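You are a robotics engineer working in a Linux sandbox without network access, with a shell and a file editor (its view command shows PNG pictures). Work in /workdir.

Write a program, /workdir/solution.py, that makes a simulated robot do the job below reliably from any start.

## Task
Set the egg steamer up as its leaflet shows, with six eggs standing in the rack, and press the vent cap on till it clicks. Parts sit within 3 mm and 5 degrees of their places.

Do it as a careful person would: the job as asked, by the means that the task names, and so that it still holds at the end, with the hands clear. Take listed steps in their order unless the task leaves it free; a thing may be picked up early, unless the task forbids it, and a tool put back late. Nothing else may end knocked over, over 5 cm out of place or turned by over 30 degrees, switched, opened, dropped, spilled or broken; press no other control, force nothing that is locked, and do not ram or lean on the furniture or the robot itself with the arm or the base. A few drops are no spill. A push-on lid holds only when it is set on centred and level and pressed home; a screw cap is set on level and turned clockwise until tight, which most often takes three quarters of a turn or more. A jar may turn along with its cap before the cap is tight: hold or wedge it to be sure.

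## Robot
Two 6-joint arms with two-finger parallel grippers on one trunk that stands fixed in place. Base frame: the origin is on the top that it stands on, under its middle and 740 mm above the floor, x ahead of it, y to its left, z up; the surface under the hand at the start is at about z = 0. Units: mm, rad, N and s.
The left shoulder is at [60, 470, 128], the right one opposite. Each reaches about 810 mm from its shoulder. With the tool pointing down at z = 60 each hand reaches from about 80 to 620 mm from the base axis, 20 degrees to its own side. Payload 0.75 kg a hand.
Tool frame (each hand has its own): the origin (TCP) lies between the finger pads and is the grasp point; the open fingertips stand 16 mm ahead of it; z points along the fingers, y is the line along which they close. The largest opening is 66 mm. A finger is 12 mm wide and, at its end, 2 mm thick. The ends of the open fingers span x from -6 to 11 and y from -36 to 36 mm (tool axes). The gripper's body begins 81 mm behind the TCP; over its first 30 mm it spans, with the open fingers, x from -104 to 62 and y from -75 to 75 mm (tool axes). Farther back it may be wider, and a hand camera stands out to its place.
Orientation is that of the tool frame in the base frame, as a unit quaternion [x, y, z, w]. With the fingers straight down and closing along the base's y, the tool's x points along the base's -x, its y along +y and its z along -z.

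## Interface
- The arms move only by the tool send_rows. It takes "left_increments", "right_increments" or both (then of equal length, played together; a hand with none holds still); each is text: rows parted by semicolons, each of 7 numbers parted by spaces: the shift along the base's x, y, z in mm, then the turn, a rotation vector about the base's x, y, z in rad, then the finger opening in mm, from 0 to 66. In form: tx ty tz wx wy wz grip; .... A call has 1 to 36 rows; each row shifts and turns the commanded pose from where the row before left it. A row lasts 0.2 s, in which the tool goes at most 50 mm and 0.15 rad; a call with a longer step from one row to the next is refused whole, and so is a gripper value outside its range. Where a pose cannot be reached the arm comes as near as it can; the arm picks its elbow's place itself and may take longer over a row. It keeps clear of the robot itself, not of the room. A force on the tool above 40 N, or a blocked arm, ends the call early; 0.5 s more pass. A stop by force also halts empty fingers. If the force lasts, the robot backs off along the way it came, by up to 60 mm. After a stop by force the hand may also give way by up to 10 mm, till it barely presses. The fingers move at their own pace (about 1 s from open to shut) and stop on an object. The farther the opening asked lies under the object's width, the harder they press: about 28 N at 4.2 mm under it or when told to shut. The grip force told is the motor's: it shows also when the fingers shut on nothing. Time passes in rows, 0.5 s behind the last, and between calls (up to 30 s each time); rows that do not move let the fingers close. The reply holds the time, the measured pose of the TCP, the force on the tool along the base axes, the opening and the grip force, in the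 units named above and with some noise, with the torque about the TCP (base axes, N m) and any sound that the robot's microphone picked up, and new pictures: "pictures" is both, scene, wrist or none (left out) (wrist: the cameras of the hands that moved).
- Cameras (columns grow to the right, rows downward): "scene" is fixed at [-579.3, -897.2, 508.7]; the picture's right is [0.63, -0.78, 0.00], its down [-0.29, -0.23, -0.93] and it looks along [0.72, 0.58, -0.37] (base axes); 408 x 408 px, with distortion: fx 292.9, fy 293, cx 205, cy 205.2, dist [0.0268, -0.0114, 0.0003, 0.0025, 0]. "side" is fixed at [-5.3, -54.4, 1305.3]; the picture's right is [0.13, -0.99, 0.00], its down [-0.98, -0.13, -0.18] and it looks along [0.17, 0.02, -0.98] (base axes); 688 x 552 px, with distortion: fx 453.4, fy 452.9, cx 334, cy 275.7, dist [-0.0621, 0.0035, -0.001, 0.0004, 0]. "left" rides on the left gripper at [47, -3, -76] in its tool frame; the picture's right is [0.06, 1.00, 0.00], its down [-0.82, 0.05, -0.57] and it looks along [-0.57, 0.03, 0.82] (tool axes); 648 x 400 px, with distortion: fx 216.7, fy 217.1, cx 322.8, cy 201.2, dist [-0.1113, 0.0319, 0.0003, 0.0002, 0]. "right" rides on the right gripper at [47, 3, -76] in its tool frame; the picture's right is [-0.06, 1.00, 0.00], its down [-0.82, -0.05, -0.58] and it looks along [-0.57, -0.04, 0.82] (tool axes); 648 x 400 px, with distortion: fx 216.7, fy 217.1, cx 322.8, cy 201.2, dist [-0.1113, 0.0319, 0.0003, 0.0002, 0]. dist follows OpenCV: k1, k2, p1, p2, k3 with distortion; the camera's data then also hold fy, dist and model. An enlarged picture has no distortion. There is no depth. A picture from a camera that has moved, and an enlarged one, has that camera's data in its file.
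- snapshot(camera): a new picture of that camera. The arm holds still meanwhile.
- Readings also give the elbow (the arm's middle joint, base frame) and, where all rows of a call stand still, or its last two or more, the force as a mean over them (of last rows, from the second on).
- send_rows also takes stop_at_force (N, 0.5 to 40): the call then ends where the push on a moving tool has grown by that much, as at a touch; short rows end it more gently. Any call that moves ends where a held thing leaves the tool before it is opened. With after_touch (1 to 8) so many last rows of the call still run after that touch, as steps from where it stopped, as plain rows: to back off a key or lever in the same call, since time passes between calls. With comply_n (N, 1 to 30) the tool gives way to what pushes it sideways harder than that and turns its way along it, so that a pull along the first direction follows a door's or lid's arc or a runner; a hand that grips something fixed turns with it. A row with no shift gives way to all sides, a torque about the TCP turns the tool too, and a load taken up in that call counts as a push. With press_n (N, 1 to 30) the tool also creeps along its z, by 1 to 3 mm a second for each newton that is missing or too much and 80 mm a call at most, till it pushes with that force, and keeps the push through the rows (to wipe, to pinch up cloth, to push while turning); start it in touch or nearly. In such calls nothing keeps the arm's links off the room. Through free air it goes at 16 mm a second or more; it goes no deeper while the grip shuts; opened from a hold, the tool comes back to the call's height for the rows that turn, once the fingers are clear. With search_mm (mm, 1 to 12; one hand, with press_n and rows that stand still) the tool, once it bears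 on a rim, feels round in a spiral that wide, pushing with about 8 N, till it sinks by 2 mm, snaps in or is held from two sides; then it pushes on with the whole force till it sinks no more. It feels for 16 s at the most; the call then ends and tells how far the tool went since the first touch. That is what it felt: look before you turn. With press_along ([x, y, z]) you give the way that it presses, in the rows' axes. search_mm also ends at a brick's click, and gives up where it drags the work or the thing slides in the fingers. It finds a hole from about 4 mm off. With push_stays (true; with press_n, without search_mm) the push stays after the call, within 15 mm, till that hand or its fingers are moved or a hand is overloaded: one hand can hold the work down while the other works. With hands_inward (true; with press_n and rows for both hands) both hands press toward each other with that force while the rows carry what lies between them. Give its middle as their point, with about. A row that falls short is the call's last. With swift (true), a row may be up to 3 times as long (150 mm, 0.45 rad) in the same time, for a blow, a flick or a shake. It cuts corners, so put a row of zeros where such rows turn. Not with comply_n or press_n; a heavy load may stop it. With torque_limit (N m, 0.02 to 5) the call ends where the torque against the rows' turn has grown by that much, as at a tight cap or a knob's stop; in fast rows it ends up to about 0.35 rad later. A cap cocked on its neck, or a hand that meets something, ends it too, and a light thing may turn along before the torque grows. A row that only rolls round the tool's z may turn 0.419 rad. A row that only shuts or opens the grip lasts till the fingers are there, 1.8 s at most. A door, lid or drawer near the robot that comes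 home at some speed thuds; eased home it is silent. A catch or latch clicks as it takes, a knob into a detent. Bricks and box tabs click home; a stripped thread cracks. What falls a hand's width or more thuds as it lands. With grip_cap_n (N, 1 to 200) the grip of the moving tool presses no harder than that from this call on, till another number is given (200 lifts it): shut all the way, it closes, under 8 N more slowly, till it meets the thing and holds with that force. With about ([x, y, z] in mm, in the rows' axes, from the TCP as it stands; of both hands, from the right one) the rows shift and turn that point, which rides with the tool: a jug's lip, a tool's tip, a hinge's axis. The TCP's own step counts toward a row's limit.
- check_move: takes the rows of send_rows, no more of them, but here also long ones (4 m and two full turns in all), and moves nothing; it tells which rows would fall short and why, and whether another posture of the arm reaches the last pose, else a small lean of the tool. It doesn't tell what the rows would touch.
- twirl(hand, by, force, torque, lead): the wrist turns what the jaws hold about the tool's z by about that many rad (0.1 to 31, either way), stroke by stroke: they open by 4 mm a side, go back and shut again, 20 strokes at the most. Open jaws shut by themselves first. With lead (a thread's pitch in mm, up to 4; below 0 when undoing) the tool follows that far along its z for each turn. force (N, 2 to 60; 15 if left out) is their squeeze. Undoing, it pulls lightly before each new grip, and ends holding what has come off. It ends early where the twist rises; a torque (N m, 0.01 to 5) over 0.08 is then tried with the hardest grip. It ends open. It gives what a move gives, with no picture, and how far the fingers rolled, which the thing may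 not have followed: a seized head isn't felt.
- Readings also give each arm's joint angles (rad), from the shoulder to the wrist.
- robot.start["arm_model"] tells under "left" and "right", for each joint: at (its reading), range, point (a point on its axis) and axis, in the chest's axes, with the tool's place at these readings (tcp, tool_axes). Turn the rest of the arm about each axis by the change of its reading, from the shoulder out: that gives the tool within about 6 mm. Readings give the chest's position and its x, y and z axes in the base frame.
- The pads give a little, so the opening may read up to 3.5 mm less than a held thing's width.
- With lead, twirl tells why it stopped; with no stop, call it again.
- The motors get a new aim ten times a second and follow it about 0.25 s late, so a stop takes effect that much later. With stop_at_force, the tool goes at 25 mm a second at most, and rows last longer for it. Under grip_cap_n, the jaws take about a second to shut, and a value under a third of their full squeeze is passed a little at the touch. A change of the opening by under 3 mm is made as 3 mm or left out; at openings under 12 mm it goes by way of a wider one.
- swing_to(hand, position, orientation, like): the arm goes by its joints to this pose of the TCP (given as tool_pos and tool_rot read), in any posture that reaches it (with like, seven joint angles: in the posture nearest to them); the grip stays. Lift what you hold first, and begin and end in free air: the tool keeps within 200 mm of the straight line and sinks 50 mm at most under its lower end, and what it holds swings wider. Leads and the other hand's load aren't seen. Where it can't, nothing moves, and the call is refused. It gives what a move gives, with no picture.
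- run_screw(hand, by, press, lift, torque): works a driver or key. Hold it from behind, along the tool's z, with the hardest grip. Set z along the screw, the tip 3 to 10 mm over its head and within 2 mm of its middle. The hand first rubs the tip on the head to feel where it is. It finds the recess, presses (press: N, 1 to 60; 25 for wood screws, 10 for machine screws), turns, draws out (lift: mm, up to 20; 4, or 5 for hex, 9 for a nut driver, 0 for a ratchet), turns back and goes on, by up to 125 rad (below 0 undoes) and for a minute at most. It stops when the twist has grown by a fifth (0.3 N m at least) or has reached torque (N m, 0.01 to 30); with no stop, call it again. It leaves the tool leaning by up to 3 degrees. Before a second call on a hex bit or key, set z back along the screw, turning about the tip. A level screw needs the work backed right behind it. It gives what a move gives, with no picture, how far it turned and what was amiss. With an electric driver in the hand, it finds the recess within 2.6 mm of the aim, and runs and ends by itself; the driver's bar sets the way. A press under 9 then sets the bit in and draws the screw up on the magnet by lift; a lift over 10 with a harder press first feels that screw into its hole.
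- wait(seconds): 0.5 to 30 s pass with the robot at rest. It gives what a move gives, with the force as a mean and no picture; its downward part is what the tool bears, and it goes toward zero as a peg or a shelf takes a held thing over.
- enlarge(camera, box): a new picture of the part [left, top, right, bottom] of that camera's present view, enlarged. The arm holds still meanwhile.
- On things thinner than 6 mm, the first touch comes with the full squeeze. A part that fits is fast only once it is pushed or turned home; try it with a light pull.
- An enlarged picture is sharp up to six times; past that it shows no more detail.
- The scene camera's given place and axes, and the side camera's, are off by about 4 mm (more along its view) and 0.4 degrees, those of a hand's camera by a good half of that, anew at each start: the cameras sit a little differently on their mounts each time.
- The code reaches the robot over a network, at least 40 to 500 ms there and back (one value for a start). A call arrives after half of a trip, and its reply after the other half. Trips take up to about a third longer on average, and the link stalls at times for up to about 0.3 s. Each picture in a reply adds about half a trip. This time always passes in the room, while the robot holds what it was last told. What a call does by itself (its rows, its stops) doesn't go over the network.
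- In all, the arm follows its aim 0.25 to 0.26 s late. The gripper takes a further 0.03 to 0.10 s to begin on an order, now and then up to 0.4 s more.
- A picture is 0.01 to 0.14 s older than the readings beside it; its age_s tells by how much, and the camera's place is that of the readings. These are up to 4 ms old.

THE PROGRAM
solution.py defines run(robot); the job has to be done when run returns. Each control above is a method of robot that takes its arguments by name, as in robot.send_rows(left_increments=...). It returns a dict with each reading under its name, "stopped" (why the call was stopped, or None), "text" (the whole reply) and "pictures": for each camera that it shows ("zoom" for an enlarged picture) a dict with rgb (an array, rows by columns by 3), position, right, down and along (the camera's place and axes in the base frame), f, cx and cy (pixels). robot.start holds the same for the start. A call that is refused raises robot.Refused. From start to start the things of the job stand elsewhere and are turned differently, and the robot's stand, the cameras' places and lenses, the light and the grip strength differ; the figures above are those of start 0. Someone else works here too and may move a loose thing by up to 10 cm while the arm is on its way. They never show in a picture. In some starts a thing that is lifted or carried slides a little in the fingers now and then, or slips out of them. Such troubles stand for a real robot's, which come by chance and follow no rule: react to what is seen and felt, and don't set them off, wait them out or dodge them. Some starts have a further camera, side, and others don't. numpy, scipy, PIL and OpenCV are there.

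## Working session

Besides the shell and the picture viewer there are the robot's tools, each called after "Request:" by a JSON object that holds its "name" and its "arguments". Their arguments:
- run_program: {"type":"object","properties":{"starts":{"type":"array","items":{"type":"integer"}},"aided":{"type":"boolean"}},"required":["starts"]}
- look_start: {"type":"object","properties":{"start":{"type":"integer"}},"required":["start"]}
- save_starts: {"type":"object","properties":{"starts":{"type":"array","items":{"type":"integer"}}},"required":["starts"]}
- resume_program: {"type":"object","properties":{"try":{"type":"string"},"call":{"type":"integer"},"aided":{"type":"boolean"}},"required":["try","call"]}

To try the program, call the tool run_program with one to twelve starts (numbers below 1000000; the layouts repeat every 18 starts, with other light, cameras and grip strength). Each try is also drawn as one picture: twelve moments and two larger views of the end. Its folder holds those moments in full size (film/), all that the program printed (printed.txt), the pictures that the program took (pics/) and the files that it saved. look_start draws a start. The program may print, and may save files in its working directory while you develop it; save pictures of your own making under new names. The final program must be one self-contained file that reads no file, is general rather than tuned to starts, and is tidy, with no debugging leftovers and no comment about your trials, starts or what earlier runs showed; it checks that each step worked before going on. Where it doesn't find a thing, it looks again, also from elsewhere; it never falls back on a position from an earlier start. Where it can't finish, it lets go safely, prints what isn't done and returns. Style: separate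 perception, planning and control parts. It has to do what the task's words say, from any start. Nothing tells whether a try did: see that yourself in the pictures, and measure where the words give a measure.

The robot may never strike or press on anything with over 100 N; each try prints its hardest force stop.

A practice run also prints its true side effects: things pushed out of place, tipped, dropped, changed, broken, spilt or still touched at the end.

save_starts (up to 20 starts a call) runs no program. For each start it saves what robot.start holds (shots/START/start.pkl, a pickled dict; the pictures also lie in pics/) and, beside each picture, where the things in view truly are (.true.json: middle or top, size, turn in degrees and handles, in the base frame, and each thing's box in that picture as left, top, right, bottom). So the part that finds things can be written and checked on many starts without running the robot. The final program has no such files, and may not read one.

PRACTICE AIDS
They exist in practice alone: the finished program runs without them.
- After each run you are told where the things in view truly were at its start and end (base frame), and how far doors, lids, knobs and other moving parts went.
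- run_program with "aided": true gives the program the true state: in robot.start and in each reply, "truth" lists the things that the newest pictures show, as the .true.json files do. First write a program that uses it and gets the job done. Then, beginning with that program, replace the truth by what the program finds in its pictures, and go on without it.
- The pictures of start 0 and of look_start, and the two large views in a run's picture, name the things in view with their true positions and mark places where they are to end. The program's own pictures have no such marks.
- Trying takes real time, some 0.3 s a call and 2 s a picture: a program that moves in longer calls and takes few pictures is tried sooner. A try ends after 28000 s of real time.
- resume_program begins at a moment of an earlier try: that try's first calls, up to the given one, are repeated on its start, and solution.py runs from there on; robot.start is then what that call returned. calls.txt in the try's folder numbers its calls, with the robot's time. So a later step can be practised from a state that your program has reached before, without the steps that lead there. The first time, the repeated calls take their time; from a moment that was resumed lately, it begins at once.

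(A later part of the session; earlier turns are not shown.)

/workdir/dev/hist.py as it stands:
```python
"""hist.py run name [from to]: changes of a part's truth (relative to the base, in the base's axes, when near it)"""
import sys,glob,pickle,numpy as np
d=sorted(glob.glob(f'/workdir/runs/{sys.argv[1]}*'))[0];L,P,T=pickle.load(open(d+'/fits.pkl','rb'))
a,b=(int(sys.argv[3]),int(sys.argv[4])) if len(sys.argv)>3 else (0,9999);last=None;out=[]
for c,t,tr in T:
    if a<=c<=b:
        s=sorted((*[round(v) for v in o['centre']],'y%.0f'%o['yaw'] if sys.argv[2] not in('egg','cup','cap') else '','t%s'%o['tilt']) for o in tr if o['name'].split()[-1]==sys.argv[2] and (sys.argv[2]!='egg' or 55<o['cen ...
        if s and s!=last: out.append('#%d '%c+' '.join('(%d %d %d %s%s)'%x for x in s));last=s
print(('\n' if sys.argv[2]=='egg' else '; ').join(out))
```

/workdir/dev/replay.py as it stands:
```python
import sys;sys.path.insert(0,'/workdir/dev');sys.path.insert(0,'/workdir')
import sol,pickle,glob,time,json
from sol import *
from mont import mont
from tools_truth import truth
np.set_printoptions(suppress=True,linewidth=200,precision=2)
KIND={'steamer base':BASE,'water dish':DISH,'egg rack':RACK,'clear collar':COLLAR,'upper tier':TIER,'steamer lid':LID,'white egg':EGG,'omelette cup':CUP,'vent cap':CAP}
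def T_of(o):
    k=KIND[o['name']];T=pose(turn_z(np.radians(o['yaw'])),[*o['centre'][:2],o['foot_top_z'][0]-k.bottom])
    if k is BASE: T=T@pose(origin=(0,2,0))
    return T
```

```bash
cd /workdir; cat src/10_models.py | sed -n '150,298p'; cat src/22_finding.py
```

```text
DISH = Kind(
    "water dish",
    [Solid([(-9, 0), (16, 0), (20.5, 19), (18.1, 19), (14.1, 2.8), (-9, 2.8)], STACK_CORE)],
    [rim(20.5, 19), rim(18.1, 19), rim(14.1, 2.8)])
RACK = Kind(
    "egg rack",
    [block(29, 0, 3, core=STACK_CORE, holes=[(x, y, 18.6) for x, y in RACK_HOLES]),
     block(2.5, 3, 34, core=(22.5, 0))],
    [rim(29, 3)] + [ring(18.55, 3, at=hole) for hole in RACK_HOLES],
    [hollow(ring(18.65, -0.2, at=hole)) for hole in RACK_HOLES])
COLLAR = Kind(
    "clear collar",
    [Solid([(30, 0), (33, 0), (33, 60), (30, 60)], STACK_CORE, clear=True),
     Solid([(33, 54), (35.5, 54), (35.5, 60), (33, 60)], STACK_CORE)],
    [rim(35.5, 60), rim(33, 60)], [hollow(rim(33, 54)), rim(35.5, 54)])
TIER = Kind(
    "upper tier",
    [Solid([(-9, 6.7), (27, 6.7), (27, 0), (29, 0), (29, 6.7), (37.5, 6.7), (37.5, 15), (35.7, 15),
            (33.6, 12), (33.6, 9.5), (-9, 9.5)], STACK_CORE,
           holes=[(x, y, 25) for x, y in TIER_HOLES] + [(x, y, 3.8) for x, y in TIER_VENTS]),
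     block(2.5, 8, 35, core=(0, 22.5))],
    [rim(37.5, 15)] + [ring(25.3, 9.5, at=hole) for hole in TIER_HOLES]
    + [ring(3.7, 9.2, at=vent) for vent in TIER_VENTS],
    [hollow(ring(25.05, 6.5, at=hole)) for hole in TIER_HOLES]
    + [hollow(ring(3.8, 6.6, at=vent)) for vent in TIER_VENTS])
LID = Kind(
    "lid",
    [Solid([(30, 0), (33, 0), (33, 24), (18, 38), (-9, 38), (-9, 35), (17, 35), (30, 23)],
           STACK_CORE, clear=True),
     Solid([(-9, 38), (17, 38), (16, 53.7), (8, 53.7), (8, 59), (6, 63), (-9, 63)])],
    [rim(33, 23.8), rim(18, 37.9), ring(15.9, 53.7, step=1.5), ring(3.85, 63, step=1.0)],
    [ring(16.85, 37.8, step=1.5)])
EGG = Kind("egg", [Solid(egg_profile())], lathes=[egg_profile()], count=6)
CUP = Kind(
    "omelette cup",
    [Solid([(-9, 0), (22, 0), (24, 7), (28, 7), (28, 26), (25.2, 26), (22.3, 10), (20, 3), (-9, 3)])],
    [ring(28.05, 26, step=2), ring(25.2, 26, step=2)],
    [ring(28.1, 7.2, step=2), hollow(ring(20.1, 3.5, step=4))], count=2, soft=True)
CAP = Kind(
    "vent cap", [block(15, 0, 16)], [ring(14.2, 16, step=1.5)], [ring(14.9, 1.5, step=1.5)],
    [np.linspace((15, 2), (15, 14), 7)])
PARTS = (BASE, DISH, RACK, EGG, COLLAR, TIER, CUP, LID, CAP)
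EGG_STAND = Kind(
    "egg stand", [block(12, 0, 22, core=(80, 48))],
    [ring(12, 22, (80, 48), step=4.0)] + [ring(18.7, 22, at=hole) for hole in RACK_HOLES])

FINGERTIP = np.array([3.0, 0.0, 16.0])      # midway between the fingertips, in the tool frame


def finger_corners(side, opening, back):
    """Corners of a finger's section, `back` behind its tip, in the tool frame."""
    inner, outer = 0.07 * back, min(2.15 + 0.39 * back, 27)
    return np.array([(x, side * (opening / 2 + y), FINGERTIP[2] - back)
                     for x in (8.2 + 0.214 * back, -1.7 - 0.302 * back) for y in (inner, outer)])


def finger_edges(opening):
    """The fingertips' silhouette (n x 6) in the hand's own camera."""
    edges = []
    for side in (-1, 1):
        tip, root = (finger_corners(side, opening, back) for back in (0, 35))
        edges += [line(tip[1], root[1]), line(tip[2], root[2]), line(tip[0], tip[2], 0.5)[:-5]]
    return np.vstack(edges)


def finger_hulls(opening):
    """Corners of convex pieces that together cover both fingers."""
    hulls = []
    for side in (-1, 1):
        hulls.append(np.vstack([finger_corners(side, opening, back) for back in (0, 55)]))
        hulls.append(np.array([(x, side * (opening / 2 + y), z) for y in (3, 28)
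                               for x, z in ((-20, -39), (20, -39), (28, -48), (31, -56),
                                            (24, -76), (-20, -90))]))
    return hulls


def hand_skin(opening):
    """Points on the fingers and the gripper's body, in the tool frame."""
    points = []
    for side, back in itertools.product((-1, 1), (0, 4, 8, 13, 19, 26, 35, 45, 57, 70, 85)):
        corners = finger_corners(side, opening, back)
        points += [corners, (corners[:2] + corners[2:]) / 2]
    boxes = (((-25, 0, 25), np.linspace(-75, 75, 7), (-81, -110)),      # rail
             ((45, 62), (-10, 10), (-72, -95)),                         # hand camera
             ((-60, -82, -104), (-25, 0, 25), (-95, -140)),             # camera bracket
             ((-35, 35), (-35, 35), (-150, -200)))                      # wrist
    return np.vstack(points + [list(itertools.product(*box)) for box in boxes])


class Linkage:
    """Kinematics of one arm: waist, shoulder, elbow, forearm roll, pitch, tool roll.

    The angles are those of a z-y-y-z-y-z chain that points straight up at zero.
    """

    def __init__(self, start, hand):
        model = start["arm_model"][hand]
        moving = [0, 1, 3, 4, 5, 6]
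        chest = np.round(start["chest position"])
        points = np.array(model["point"])[moving] + chest
        self.start_tool = pose(Rotation.from_matrix(np.transpose(model["tool_axes"])).as_matrix(),
                               model["tcp"] + chest)
        self.shoulder = points[1]
        chain = [points[1], points[2], points[4], self.start_tool[:3, 3]]
        self.lengths = np.linalg.norm(np.diff(chain, axis=0), axis=1)
        self.limits = np.array(model["range"])[moving]
        bias = self.solve(self.start_tool) - np.array(model["at"])[moving]
        self.limits[[1, 2, 4]] += bias[[1, 2, 4], None]

    def frames(self, q):
        """The tool's pose, the joints' axes and a point on each."""
        rotation, point, axes, points = np.eye(3), self.shoulder, [], []
        links = (0, self.lengths[0], self.lengths[1], 0, 0, self.lengths[2])
        for angle, rolls, link in zip(q, (True, False, False, True, False, True), links):
            axes.append(rotation[:, 2 if rolls else 1])
            points.append(point)
            rotation = rotation @ (turn_z(angle) if rolls else turn_y(angle))
            point = point + link * rotation[:, 2]
        return pose(rotation, point), np.array(axes), np.array(points)

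    def tool(self, q):
        return self.frames(q)[0]

    def jacobian(self, q):
        """Twist about the tool's origin for a unit turn of each joint."""
        tool, axes, points = self.frames(q)
        return np.vstack([np.cross(axes, tool[:3, 3] - points).T, axes.T])

    def solve(self, tool):
        """Joint angles for a tool pose; out of reach, the arm is stretched toward it."""
        upper, fore, hand = self.lengths
        x, y, z = tool[:3, 3] - hand * tool[:3, 2] - self.shoulder
        reach = np.hypot(x, y)
        cosine = (reach ** 2 + z ** 2 - upper ** 2 - fore ** 2) / (2 * upper * fore)
        elbow = np.arccos(np.clip(cosine, -1, 1))
        waist = np.arctan2(y, x)
        shoulder = np.arctan2(reach, z) - np.arctan2(fore * np.sin(elbow),
                                                     upper + fore * np.cos(elbow))
        wrist = (turn_z(waist) @ turn_y(shoulder + elbow)).T @ tool[:3, :3]
        return np.array([waist, shoulder, elbow, np.arctan2(wrist[1, 2], wrist[0, 2]),
                         np.arccos(np.clip(wrist[2, 2], -1, 1)),
                         np.arctan2(wrist[2, 1], -wrist[2, 0])])

    def margin(self, q):
        """How far a posture is from the joints' limits and from singular postures."""
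        return min((q - self.limits[:, 0]).min(), (self.limits[:, 1] - q).min(),
                   q[2] - 0.2, q[4] - 0.25, 1.9 - abs(q[3]))


# =============================================================================
# Perception: searching a picture
# =============================================================================

TABLE = np.array([(-90.0, -840.0), (720.0, 840.0)])     # corners of the area that is searched

# Bounds on log(red / green) and log(blue / green) for the small parts.
COLOURS = {EGG: ((-0.15, 0.2), (-0.3, 0.15)), CUP: ((0.5, 4), (0.1, 3)),
           CAP: ((-0.1, 0.55), (-4, -0.6))}


def level_grid(low, high, step, z):
    """Points (rows by columns by 3) that cover a level rectangle."""
    x, y = np.meshgrid(*(np.arange(a, b, step) for a, b in zip(low, high)))
    return np.dstack([x, y, np.full(x.shape, z)])


class Finder:
    """Finds likely places of level parts in a picture, redrawn as seen from above."""

    CELL, BORDER = 3.0, 50      # size of a cell of the map; blank cells round it

    def __init__(self, picture, camera_pose):
        self.picture, self.to_camera = picture, inverse(camera_pose)
        self.eye = camera_pose[:3, 3]
        grid = level_grid(*TABLE, 20, 0)
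        steep = np.linalg.norm(grid - self.eye, axis=2) < 1.7 * self.eye[2]
        shown = grid[picture.shows(apply(self.to_camera, grid)) & steep][:, :2]
        self.low, self.high = ((shown.min(0), shown.max(0) + 20) if len(shown)
                               else (TABLE[0], TABLE[0] + 20))

    def cast(self, points, z):
        """Where the lines of sight through points meet a level plane."""
        rays = points - self.eye
        return self.eye[:2] + rays[..., :2] * (z - self.eye[2]) / np.minimum(rays[..., 2:], -1)

    def from_above(self, z):
        """The picture's colours on a level plane in half cells, and where they are known."""
        points = apply(self.to_camera, level_grid(self.low, self.high, self.CELL / 2, z))
        known = cv2.erode(np.uint8(self.picture.shows(points)), np.ones((7, 7)))
        return sample(self.picture.rgb, self.picture.project(points)) * known[..., None], known

    def _directions(self, z):
        colours, known = self.from_above(z)
        field = direction_field(*edge_field(colours)) * cv2.erode(known, np.ones((9, 9)))[..., None]
        field = cv2.GaussianBlur(field, (0, 0), 1.7)[::2, ::2]
        return np.pad(field, ((self.BORDER,) * 2, (self.BORDER,) * 2, (0, 0)))

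    def _template(self, kind, frame, z):
        """Cell offsets and directions of a part's outline, cast onto a level plane."""
        edges = kind.outline(apply(inverse(frame), self.eye))
        edges = edges[::len(edges) // 70 + 1]
        flat = self.cast(apply(frame, [edges[:, :3], edges[:, :3] + 0.1 * edges[:, 3:]]), z)
        offsets = np.round((flat[0] - frame[:2, 3]) / self.CELL).astype(int)
        return (np.clip(offsets, -self.BORDER, self.BORDER),
                -doubled(unit(flat[1] - flat[0])).astype(np.float32) / len(edges))

    def places(self, kind, height, most):
        """The best (match, pose) pairs for a part whose origin is at `height`."""
        z = height + (np.median(kind.edges[:, 2]) if len(kind.edges) else 0)
        field = self._directions(z)
        shape = np.array(field.shape[:2]) - 2 * self.BORDER
        yaws = [0.0] if kind.round else np.arange(30) * np.pi / 30
        match = np.zeros((len(yaws), *shape), np.float32)
        patch = int((0.2 if kind.round else 0.45) * (self.eye[2] - z) / self.CELL)
        for row, column in itertools.product(*(range(0, n, patch) for n in shape)):
            size = np.minimum(patch, shape - (row, column))
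            middle = self.low + self.CELL * (np.array([column, row]) + size[::-1] / 2)
            windows = np.lib.stride_tricks.sliding_window_view(field, size, (0, 1))
            for layer, yaw in zip(match, yaws):
                offsets, directions = self._template(kind, pose(turn_z(yaw), (*middle, height)), z)
                columns, rows = (offsets + (column, row) + self.BORDER).T
                layer[row:row + size[0], column:column + size[1]] = np.tensordot(
                    directions, windows[rows, columns], 2)
        best = match.max(0)
        peaks = np.argwhere((best == cv2.dilate(best, np.ones((11, 11)))) & (best > 0.06))
        found = []
        for row, column in peaks[np.argsort(-best[tuple(peaks.T)])][:40 * most]:
            frame = pose(turn_z(yaws[match[:, row, column].argmax()]),
                         (*(self.low + self.CELL * np.array([column, row])), height))
            if len(found) < most and self.has_colour(kind, frame):
                found.append((best[row, column], frame))
        return found

    def has_colour(self, kind, frame):
        """Whether the middle of a small part, were it at this pose, has the part's colour."""
        if kind not in COLOURS:
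            return True
        points = frame[:3, 3] + ring(0.55 * kind.radius, max(0, kind.top + kind.bottom - 6))[:, :3]
        points = apply(self.to_camera, points)
        tones = np.log(sample(self.picture.rgb, self.picture.project(points)[None])[0] + 4.0)
        ratios = tones[:, ::2] - tones[:, 1:2]
        low, high = np.transpose(COLOURS[kind])
        fitting = ((ratios > low) & (ratios < high)).all(1) & self.picture.shows(points)
        if kind is EGG:
            fitting &= tones[:, 1] > np.log(0.8 * np.median(self.picture.rgb[::9, ::9, 1]) + 4)
        return fitting.mean() > 0.7


class Clutter:
    """A map of how much the table shows beside the known parts: 0 is bare, 1 crowded."""

    CELL = Finder.CELL / 2

    def __init__(self):
        shape = np.ceil((TABLE[1] - TABLE[0]) / self.CELL).astype(int)[::-1] + 20
        self.total, self.views = np.zeros(shape), np.zeros(shape)
        self.stand = None       # pose of the wooden egg stand, which hardly shows on wood

    def add(self, finder, things):
        z = 15.0
        colours, known = finder.from_above(z)
        gradients, noise = edge_field(colours)
        busy = np.float32(np.linalg.norm(gradients, axis=2) > 2.5 * noise)
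        busy *= cv2.erode(known, np.ones((9, 9)))
        for thing in things:
            cells = (finder.cast(thing.points(), z) - finder.low) / self.CELL
            hull = cv2.convexHull(np.int32(cells))
            cv2.fillPoly(busy, [hull], 0)
            cv2.polylines(busy, [hull], True, 0, 10)
        column, row = np.round((finder.low - TABLE[0]) / self.CELL).astype(int)
        part = np.s_[row:row + len(busy), column:column + busy.shape[1]]
        self.total[part] += np.minimum(3 * cv2.GaussianBlur(busy, (0, 0), 5), 1) * known
        self.views[part] += known

    def around(self, points):
        """Clutter under each point; what has never been seen counts as half crowded."""
        cells = ((np.clip(points[..., :2], *TABLE) - TABLE[0]) / self.CELL).astype(int)
        columns, rows = cells[..., 0], cells[..., 1]
        return (self.total[rows, columns] + 0.005) / (self.views[rows, columns] + 0.01)
```

```bash
cd /workdir; W=150 dev/lg 034_start11 99 139 | grep -v "base\|JOINT" | head -60; python dev/hist.py 034_start11 rack 90 160; W=1500 python dev/show.py 034_start11 103 106 -n
```

```text
 100 settle 1.2/1.5 calls 2 [-0.3 0.7 -0.9] [0 0.1 0.2] F [0.7, -0.4, 3.1]
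 101 fingers (0, 12) 40.8 11.1
 103 #103 left egg held sc 0.96 wk 0.91 seen 0.68 [0.5 0.4 -0.6] [0 0.1 0]
 103 -> egg | err [-6.1 -0.3 -1.1] lean 0 tt 1 ye 0.0
 103 LOW egg 0.1s len 428 stand 57 36 32 16 16 16 16 16 16 16 16 16 44 60 60 60 60 66 73 76 73 66 58
 106 #106 left egg held sc 0.47 wk 0.38 seen 0.64 [0.2 -1.4 0.3] [-0.1 0 0]
 106 #106 left egg held wide sc 0.84 wk 0.77 seen 0.62 [-0.1 -0.2 6.5] [3.3 0.3 0]
 106 -> egg | err [-5.8 -0.6 -1.3] lean 3 tt 1 ye 0.0
 106 #106 left rack sc 0.76 wk 0.66 seen 0.41 [0.1 0.1 0] [-0.1 -0.2 0.1]
 106 #106 left rack wide sc 0.77 wk 0.67 seen 0.41 [0.1 0.1 0] [-0.1 -0.2 0.2]
 106 -> rack | err [-5.5 -0.2 -0.1] lean 0 tt 0 ye 0.1
 108 #108 left egg held sc 0.84 wk 0.80 seen 0.62 [0 0.1 0.1] [-0.2 0 0]
 108 #108 left egg held wide sc 0.84 wk 0.80 seen 0.62 [0 0.1 0.1] [-0.2 0 0]
 108 -> egg | err [-6.1 -0.6 -1.3] lean 0 tt 2 ye 0.0
 108 #108 left rack sc 0.81 wk 0.70 seen 0.34 [-0.1 0 0.1] [0 -0.1 0]
 108 #108 left rack wide sc 0.82 wk 0.71 seen 0.34 [-0.1 0 0.1] [0 -0.1 0]
 108 -> rack | err [-5.5 -0.2 -0.1] lean 0 tt 0 ye 0.1
 112 settle 0.5/1.3 calls 4 [0.5 -1.1 2.4] [-0.4 0 -0.1] F [-1.5, 7.3, 8.0]
 113 #113 left egg held sc 0.87 wk 0.82 seen 0.62 [0 -0.1 0] [0 0 0]
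 113 #113 left egg held wide sc 0.87 wk 0.82 seen 0.62 [0 -0.1 0] [0.1 0 0]
 113 -> egg | err [-5.4 -0.6 -1] lean 1 tt 2 ye 0.0
 113 #113 left rack sc 0.79 wk 0.66 seen 0.29 [0.2 -1 0] [0 0 0]
 113 #113 left rack wide sc 0.82 wk 0.70 seen 0.29 [0.2 -1.3 -0.2] [0 0 -0.2]
 113 -> rack | err [-6.4 0.2 -0.2] lean 0 tt 0 ye 0.1
 113 misfit egg [0.5 2.6] [0.4 -0.2 4.9]
 115 #115 left egg held sc 0.84 wk 0.79 seen 0.62 [0 0.1 0] [0 0 0]
 115 #115 left egg held wide sc 0.85 wk 0.80 seen 0.62 [0 0.1 0] [0 0 0]
 115 -> egg | err [-6.4 -0.2 -1.2] lean 0 tt 2 ye 0.0
 115 #115 left rack sc 0.79 wk 0.69 seen 0.34 [0 0 0.1] [0 -0.1 -0.1]
 115 #115 left rack wide sc 0.82 wk 0.71 seen 0.35 [0 0 0.1] [0 -0.1 -0.3]
 115 -> rack | err [-6.5 0.2 -0.2] lean 0 tt 0 ye 0.0
 119 settle 0.5/1.3 calls 4 [0 -0.3 2.6] [-0.3 0 0] F [1.4, -5.2, 17.1]
 120 #120 left egg held sc 0.87 wk 0.81 seen 0.62 [0 0 0] [-0.1 0 0]
 120 #120 left egg held wide sc 0.86 wk 0.81 seen 0.62 [0 0 0.2] [-0.7 -0.1 0]
 120 -> egg | err [-5.9 -0.3 -0.8] lean 1 tt 2 ye 0.0
 120 #120 left rack sc 0.53 wk 0.35 seen 0.28 [1 -1.6 0.3] [0 -0.1 0]
 120 #120 left rack wide sc 0.82 wk 0.67 seen 0.28 [1.1 -2.7 -0.1] [0 -0.1 -0.3]
 120 -> rack | err [-5.4 0.6 -0.2] lean 0 tt 0 ye -0.2
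 120 misfit egg [2.2 2.9] [-1.2 1.9 5.2]
 122 #122 left egg held sc 0.85 wk 0.81 seen 0.62 [0 0 0] [0.1 0 0]
 122 #122 left egg held wide sc 0.85 wk 0.81 seen 0.62 [0 0 0] [0.1 -0.1 0]
 122 -> egg | err [-6.2 0 -0.6] lean 0 tt 1 ye 0.0
 122 #122 left rack sc 0.83 wk 0.69 seen 0.32 [-0.1 -0.1 -0.1] [0 0 0]
 122 #122 left rack wide sc 0.83 wk 0.70 seen 0.32 [-0.1 -0.1 -0.1] [0 0 0]
 122 -> rack | err [-6.4 0.5 -0.2] lean 0 tt 0 ye -0.2
 126 settle 0.5/1.3 calls 4 [-0.1 -0.3 2.9] [-0.4 -0.1 -0.3] F [0.9, -2.9, 19.0]
 127 #127 left egg held sc 0.85 wk 0.81 seen 0.62 [0 0 0] [0 0 0]
 127 #127 left egg held wide sc 0.85 wk 0.80 seen 0.62 [0 0 0] [0 -0.1 0]
 127 -> egg | err [-6.2 0.4 -0.6] lean 1 tt 2 ye 0.0
 127 #127 left rack sc 0.78 wk 0.61 seen 0.28 [-0.2 -0.2 0] [0 0 0.1]
 127 #127 left rack wide sc 0.79 wk 0.62 seen 0.28 [-0.2 -0.2 0.1] [0 0 0.2]
 127 -> rack | err [-5.5 0.4 -0.2] lean 0 tt 0 ye -0.1
 127 misfit egg [0.1 3] [0 -0.1 5.4]
 129 #129 left egg held sc 0.84 wk 0.79 seen 0.62 [0 0 0] [-0.1 0 0]
 129 #129 left egg held wide sc 0.85 wk 0.80 seen 0.62 [0 0.1 0.2] [-0.6 -0.1 0]
 129 -> egg | err [-5.6 0 -0.6] lean 0 tt 2 ye 0.0
 129 #129 left rack sc 0.79 wk 0.65 seen 0.34 [-0.1 0.2 0.2] [0 0 0]
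 129 #129 left rack wide sc 0.80 wk 0.68 seen 0.34 [-0.1 0.3 0.2] [0 -0.1 0.1]
 129 -> rack | err [-5.6 0.5 -0.2] lean 0 tt 0 ye -0.1
 133 settle 0.5/1.3 calls 4 [0.4 0 2.8] [0 0.1 -0.2] F [1.8, -1.9, 19.9]
#93 (241 -24 60 y-114t0); #113 (242 -25 60 y-114t0); #120 (242 -28 60 y-114t0); #122 (243 -28 60 y-114t0); #127 (242 -28 60 y-114t0); #138 (242 -27 60 y-114t0); #155 (242 -25 60 y-114t0)
```

View /workdir/tmp/m0.png

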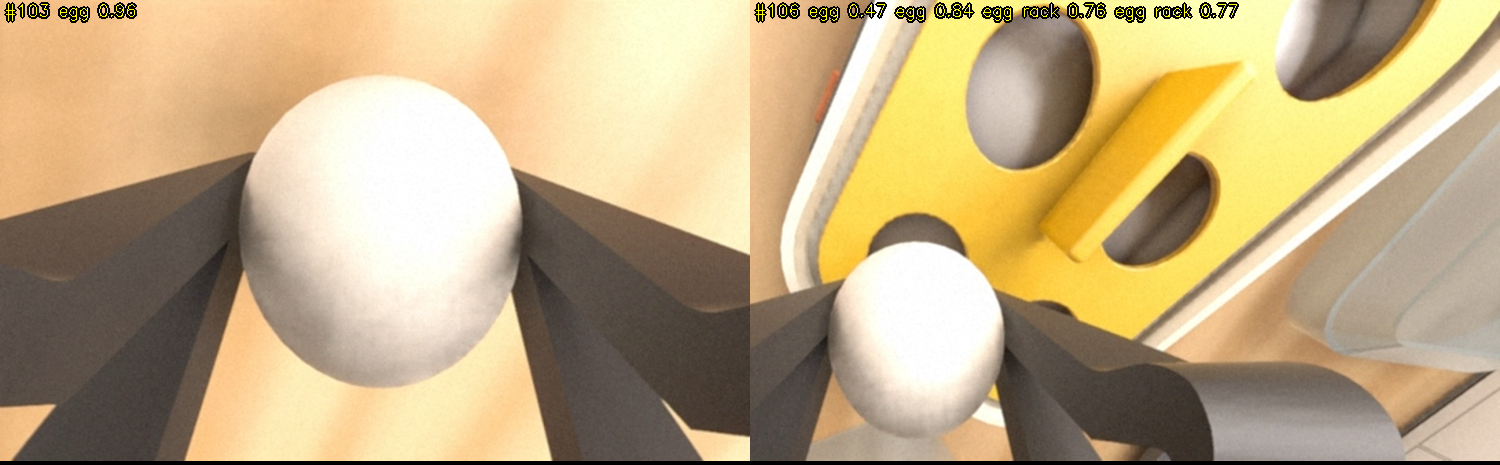

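```bash
cd /workdir; W=1500 python dev/show.py 034_start11 317 295 -p; cat src/20_fitting.py | sed -n '60,199p'
```

```text
    @property
    def edges(self):
        if self._edges is None:
            self._edges = edge_field(self.rgb)
        return self._edges

    def directions(self, blur):
        if blur not in self._directions:
            self._directions[blur] = cv2.GaussianBlur(direction_field(*self.edges), (0, 0), blur)
        return self._directions[blur]


@dataclass
class Fit:
    """Result of an edge fit, as a twist of the thing about its origin."""
    twist: np.ndarray       # best guess, prior included
    weight: np.ndarray      # information matrix of the picture alone
    pull: np.ndarray        # information vector of the picture alone
    score: float            # how much of the visible outline lies on edges, 0 to 1
    weakest: float          # the same for those edges whose direction fares worst
    seen: float             # how much of the outline was in view, 0 to 1

    def blunted(self, doubt):
        """The same fit, trusted no further than a covariance."""
        damping = np.linalg.inv(np.eye(6) + self.weight @ doubt)
        return replace(self, weight=damping @ self.weight, pull=damping @ self.pull)


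class EdgeFitter:
    """Fits the pose of an outline to the edges of one picture."""

    HYPOTHESES = 6000
    FLOOR = spread(0.12, 0.2, 0.002, 0.001)     # no fit is trusted further than this

    def __init__(self, picture, camera_pose):
        self.picture = picture
        self.to_camera = inverse(camera_pose)

    def fit(self, outline_at, start, prior):
        """`outline_at(pose)` gives the visible edges (n x 6, own frame) and their share."""
        edges, _ = outline_at(start)
        if len(edges) < 12:
            return None
        firmness = np.linalg.inv(prior)
        fits = [self._refine(outline_at, start, firmness, guess)
                for guess in self._search(edges[::len(edges) // 160 + 1], start, prior)]
        return max(filter(None, fits), default=None,
                   key=lambda fit: fit.score - 0.002 * fit.twist @ firmness @ fit.twist)

    def _refine(self, outline_at, start, firmness, twist):
        """Robust least squares on the distances to the nearest edges."""
        for number, window in enumerate((6, 4, 3, 3, 2.5, 2.5)):
            if number in (0, 3):
                edges, seen = outline_at(nudged(start, twist))
                if len(edges) < 12:
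                    return None
            pixels, normals, motion, scale = self._image(edges, nudged(start, twist))
            slopes = np.einsum("ni,nij->nj", normals, motion)
            window = window * np.maximum(1, 0.4 * scale)
            offsets, strength = self._nearest_edges(pixels, normals, window)
            wanted = offsets + slopes @ twist
            variance = (0.3 ** 2 + (0.25 * scale) ** 2) * max(1, len(edges) / 20)
            for _ in range(4):
                misfit = wanted - slopes @ twist
                trust = strength / (1 + (misfit / (0.3 * window)) ** 2) / variance
                weight, pull = (slopes.T * trust) @ slopes, (slopes.T * trust) @ wanted
                twist = np.linalg.solve(weight + firmness, pull)
        matched = strength * np.exp(-(misfit / (0.55 * window)) ** 2)
        by_direction = np.linalg.solve(normals.T @ normals + 0.02 * len(edges) * np.eye(2),
                                       (normals.T * matched) @ normals)
        weakest = np.linalg.eigvals(by_direction).real.min()
        return Fit(twist, weight, pull, matched.mean(), weakest, seen).blunted(self.FLOOR)

    def _image(self, edges, frame):
        """Pixels, normals, pixel motion for a twist, and pixels per mm of edge points."""
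        def pixels_of(points):
            return self.picture.project(apply(self.to_camera, points))

        points = apply(frame, edges[:, :3])
        pixels = pixels_of(points)
        shift = np.stack([pixels_of(points + 0.01 * axis) - pixels for axis in np.eye(3)], -1) * 100
        along = unit(np.einsum("nij,nj->ni", shift, edges[:, 3:] @ frame[:3, :3].T))
        spin = np.cross((points - frame[:3, 3])[:, None], shift)
        scale = self.picture.focal[0] / np.maximum(apply(self.to_camera, points)[:, 2], 10)
        return pixels, np.c_[-along[:, 1], along[:, 0]], np.concatenate([shift, spin], -1), scale

    def _search(self, edges, start, prior):
        """A few promising twists from grids over the prior, from coarse to fine."""
        _, normals, motion, _ = self._image(edges, start)
        root = np.linalg.cholesky(prior)
        effect = np.einsum("ni,nij->nj", normals, motion) @ root / np.sqrt(len(edges))
        _, pixels_per_sigma, modes = np.linalg.svd(effect, full_matrices=False)
        pixels_per_sigma = np.maximum(pixels_per_sigma, 1e-6)
        to_twist = root @ modes.T / pixels_per_sigma     # from a shift of the outline in pixels

        def ranked(middle, reach, blur):
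            steps = np.floor(reach / (1.6 * blur))
            grid = 1.6 * blur * np.array(
                list(itertools.product(*(np.arange(-n, n + 1) for n in steps))))
            pixels, normals, motion, _ = self._image(edges, nudged(start, to_twist @ middle))
            moved = (grid @ (motion @ to_twist).reshape(-1, 6).T).reshape(len(grid), -1, 2)
            field = sample(self.picture.directions(blur), pixels + moved)
            match = field.reshape(len(grid), -1) @ doubled(normals).ravel() / len(edges)
            unlikely = np.square((middle + grid) / pixels_per_sigma).sum(1)
            return middle + grid[np.argsort(0.004 / blur * unlikely - match)]

        reach, coarsest = 3 * pixels_per_sigma, 1.0
        while np.prod(2 * np.floor(reach / (1.6 * coarsest)) + 1) > self.HYPOTHESES:
            coarsest *= 1.5
        guesses, rest = [], ranked(np.zeros(6), reach, coarsest)
        while len(rest) and len(guesses) < (5 if coarsest > 2 else 2):
            best, blur = rest[0], coarsest
            rest = rest[np.abs(rest - best).max(1) > 3.3 * coarsest]
            while blur > 1.0:
                blur = max(1.0, blur / 1.5 ** 2)
                near = np.where(np.arange(6) < 3, 4.9, 1.7) * blur
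                best = ranked(best, np.minimum(reach, near), blur)[0]
            guesses.append(to_twist @ best)
        return guesses

    def _nearest_edges(self, pixels, normals, window):
        """Offset along each normal to the most plausible edge, and that edge's strength."""
        gradients, noise = self.picture.edges
        steps = np.linspace(-1, 1, 21)
        found = sample(gradients, pixels[:, None] + (window[:, None] * steps)[..., None]
                       * normals[:, None])
        nx, ny = normals[:, None, :1], normals[:, None, 1:]
        across = np.linalg.norm(found[..., :3] * nx + found[..., 3:] * ny, axis=2)
        along = np.linalg.norm(found[..., :3] * ny - found[..., 3:] * nx, axis=2)
        before, here, after = across[:, :-2], across[:, 1:-1], across[:, 2:]
        crisp = np.maximum(here - along[:, 1:-1], 0) * ((here >= before) & (here > after))
        strength = crisp ** 2 / (crisp ** 2 + noise ** 2)
        appeal = crisp / (crisp + noise) * np.exp(-1.5 * steps[1:-1] ** 2)
        pick = np.arange(len(pixels)), np.argmax(appeal, 1)
        curve = np.minimum(before[pick] - 2 * here[pick] + after[pick], -1e-6)
        fine = np.clip(0.5 * (before[pick] - after[pick]) / curve, -1, 1)
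        return (steps[1:-1][pick[1]] + 0.1 * fine) * window, strength[pick]
```

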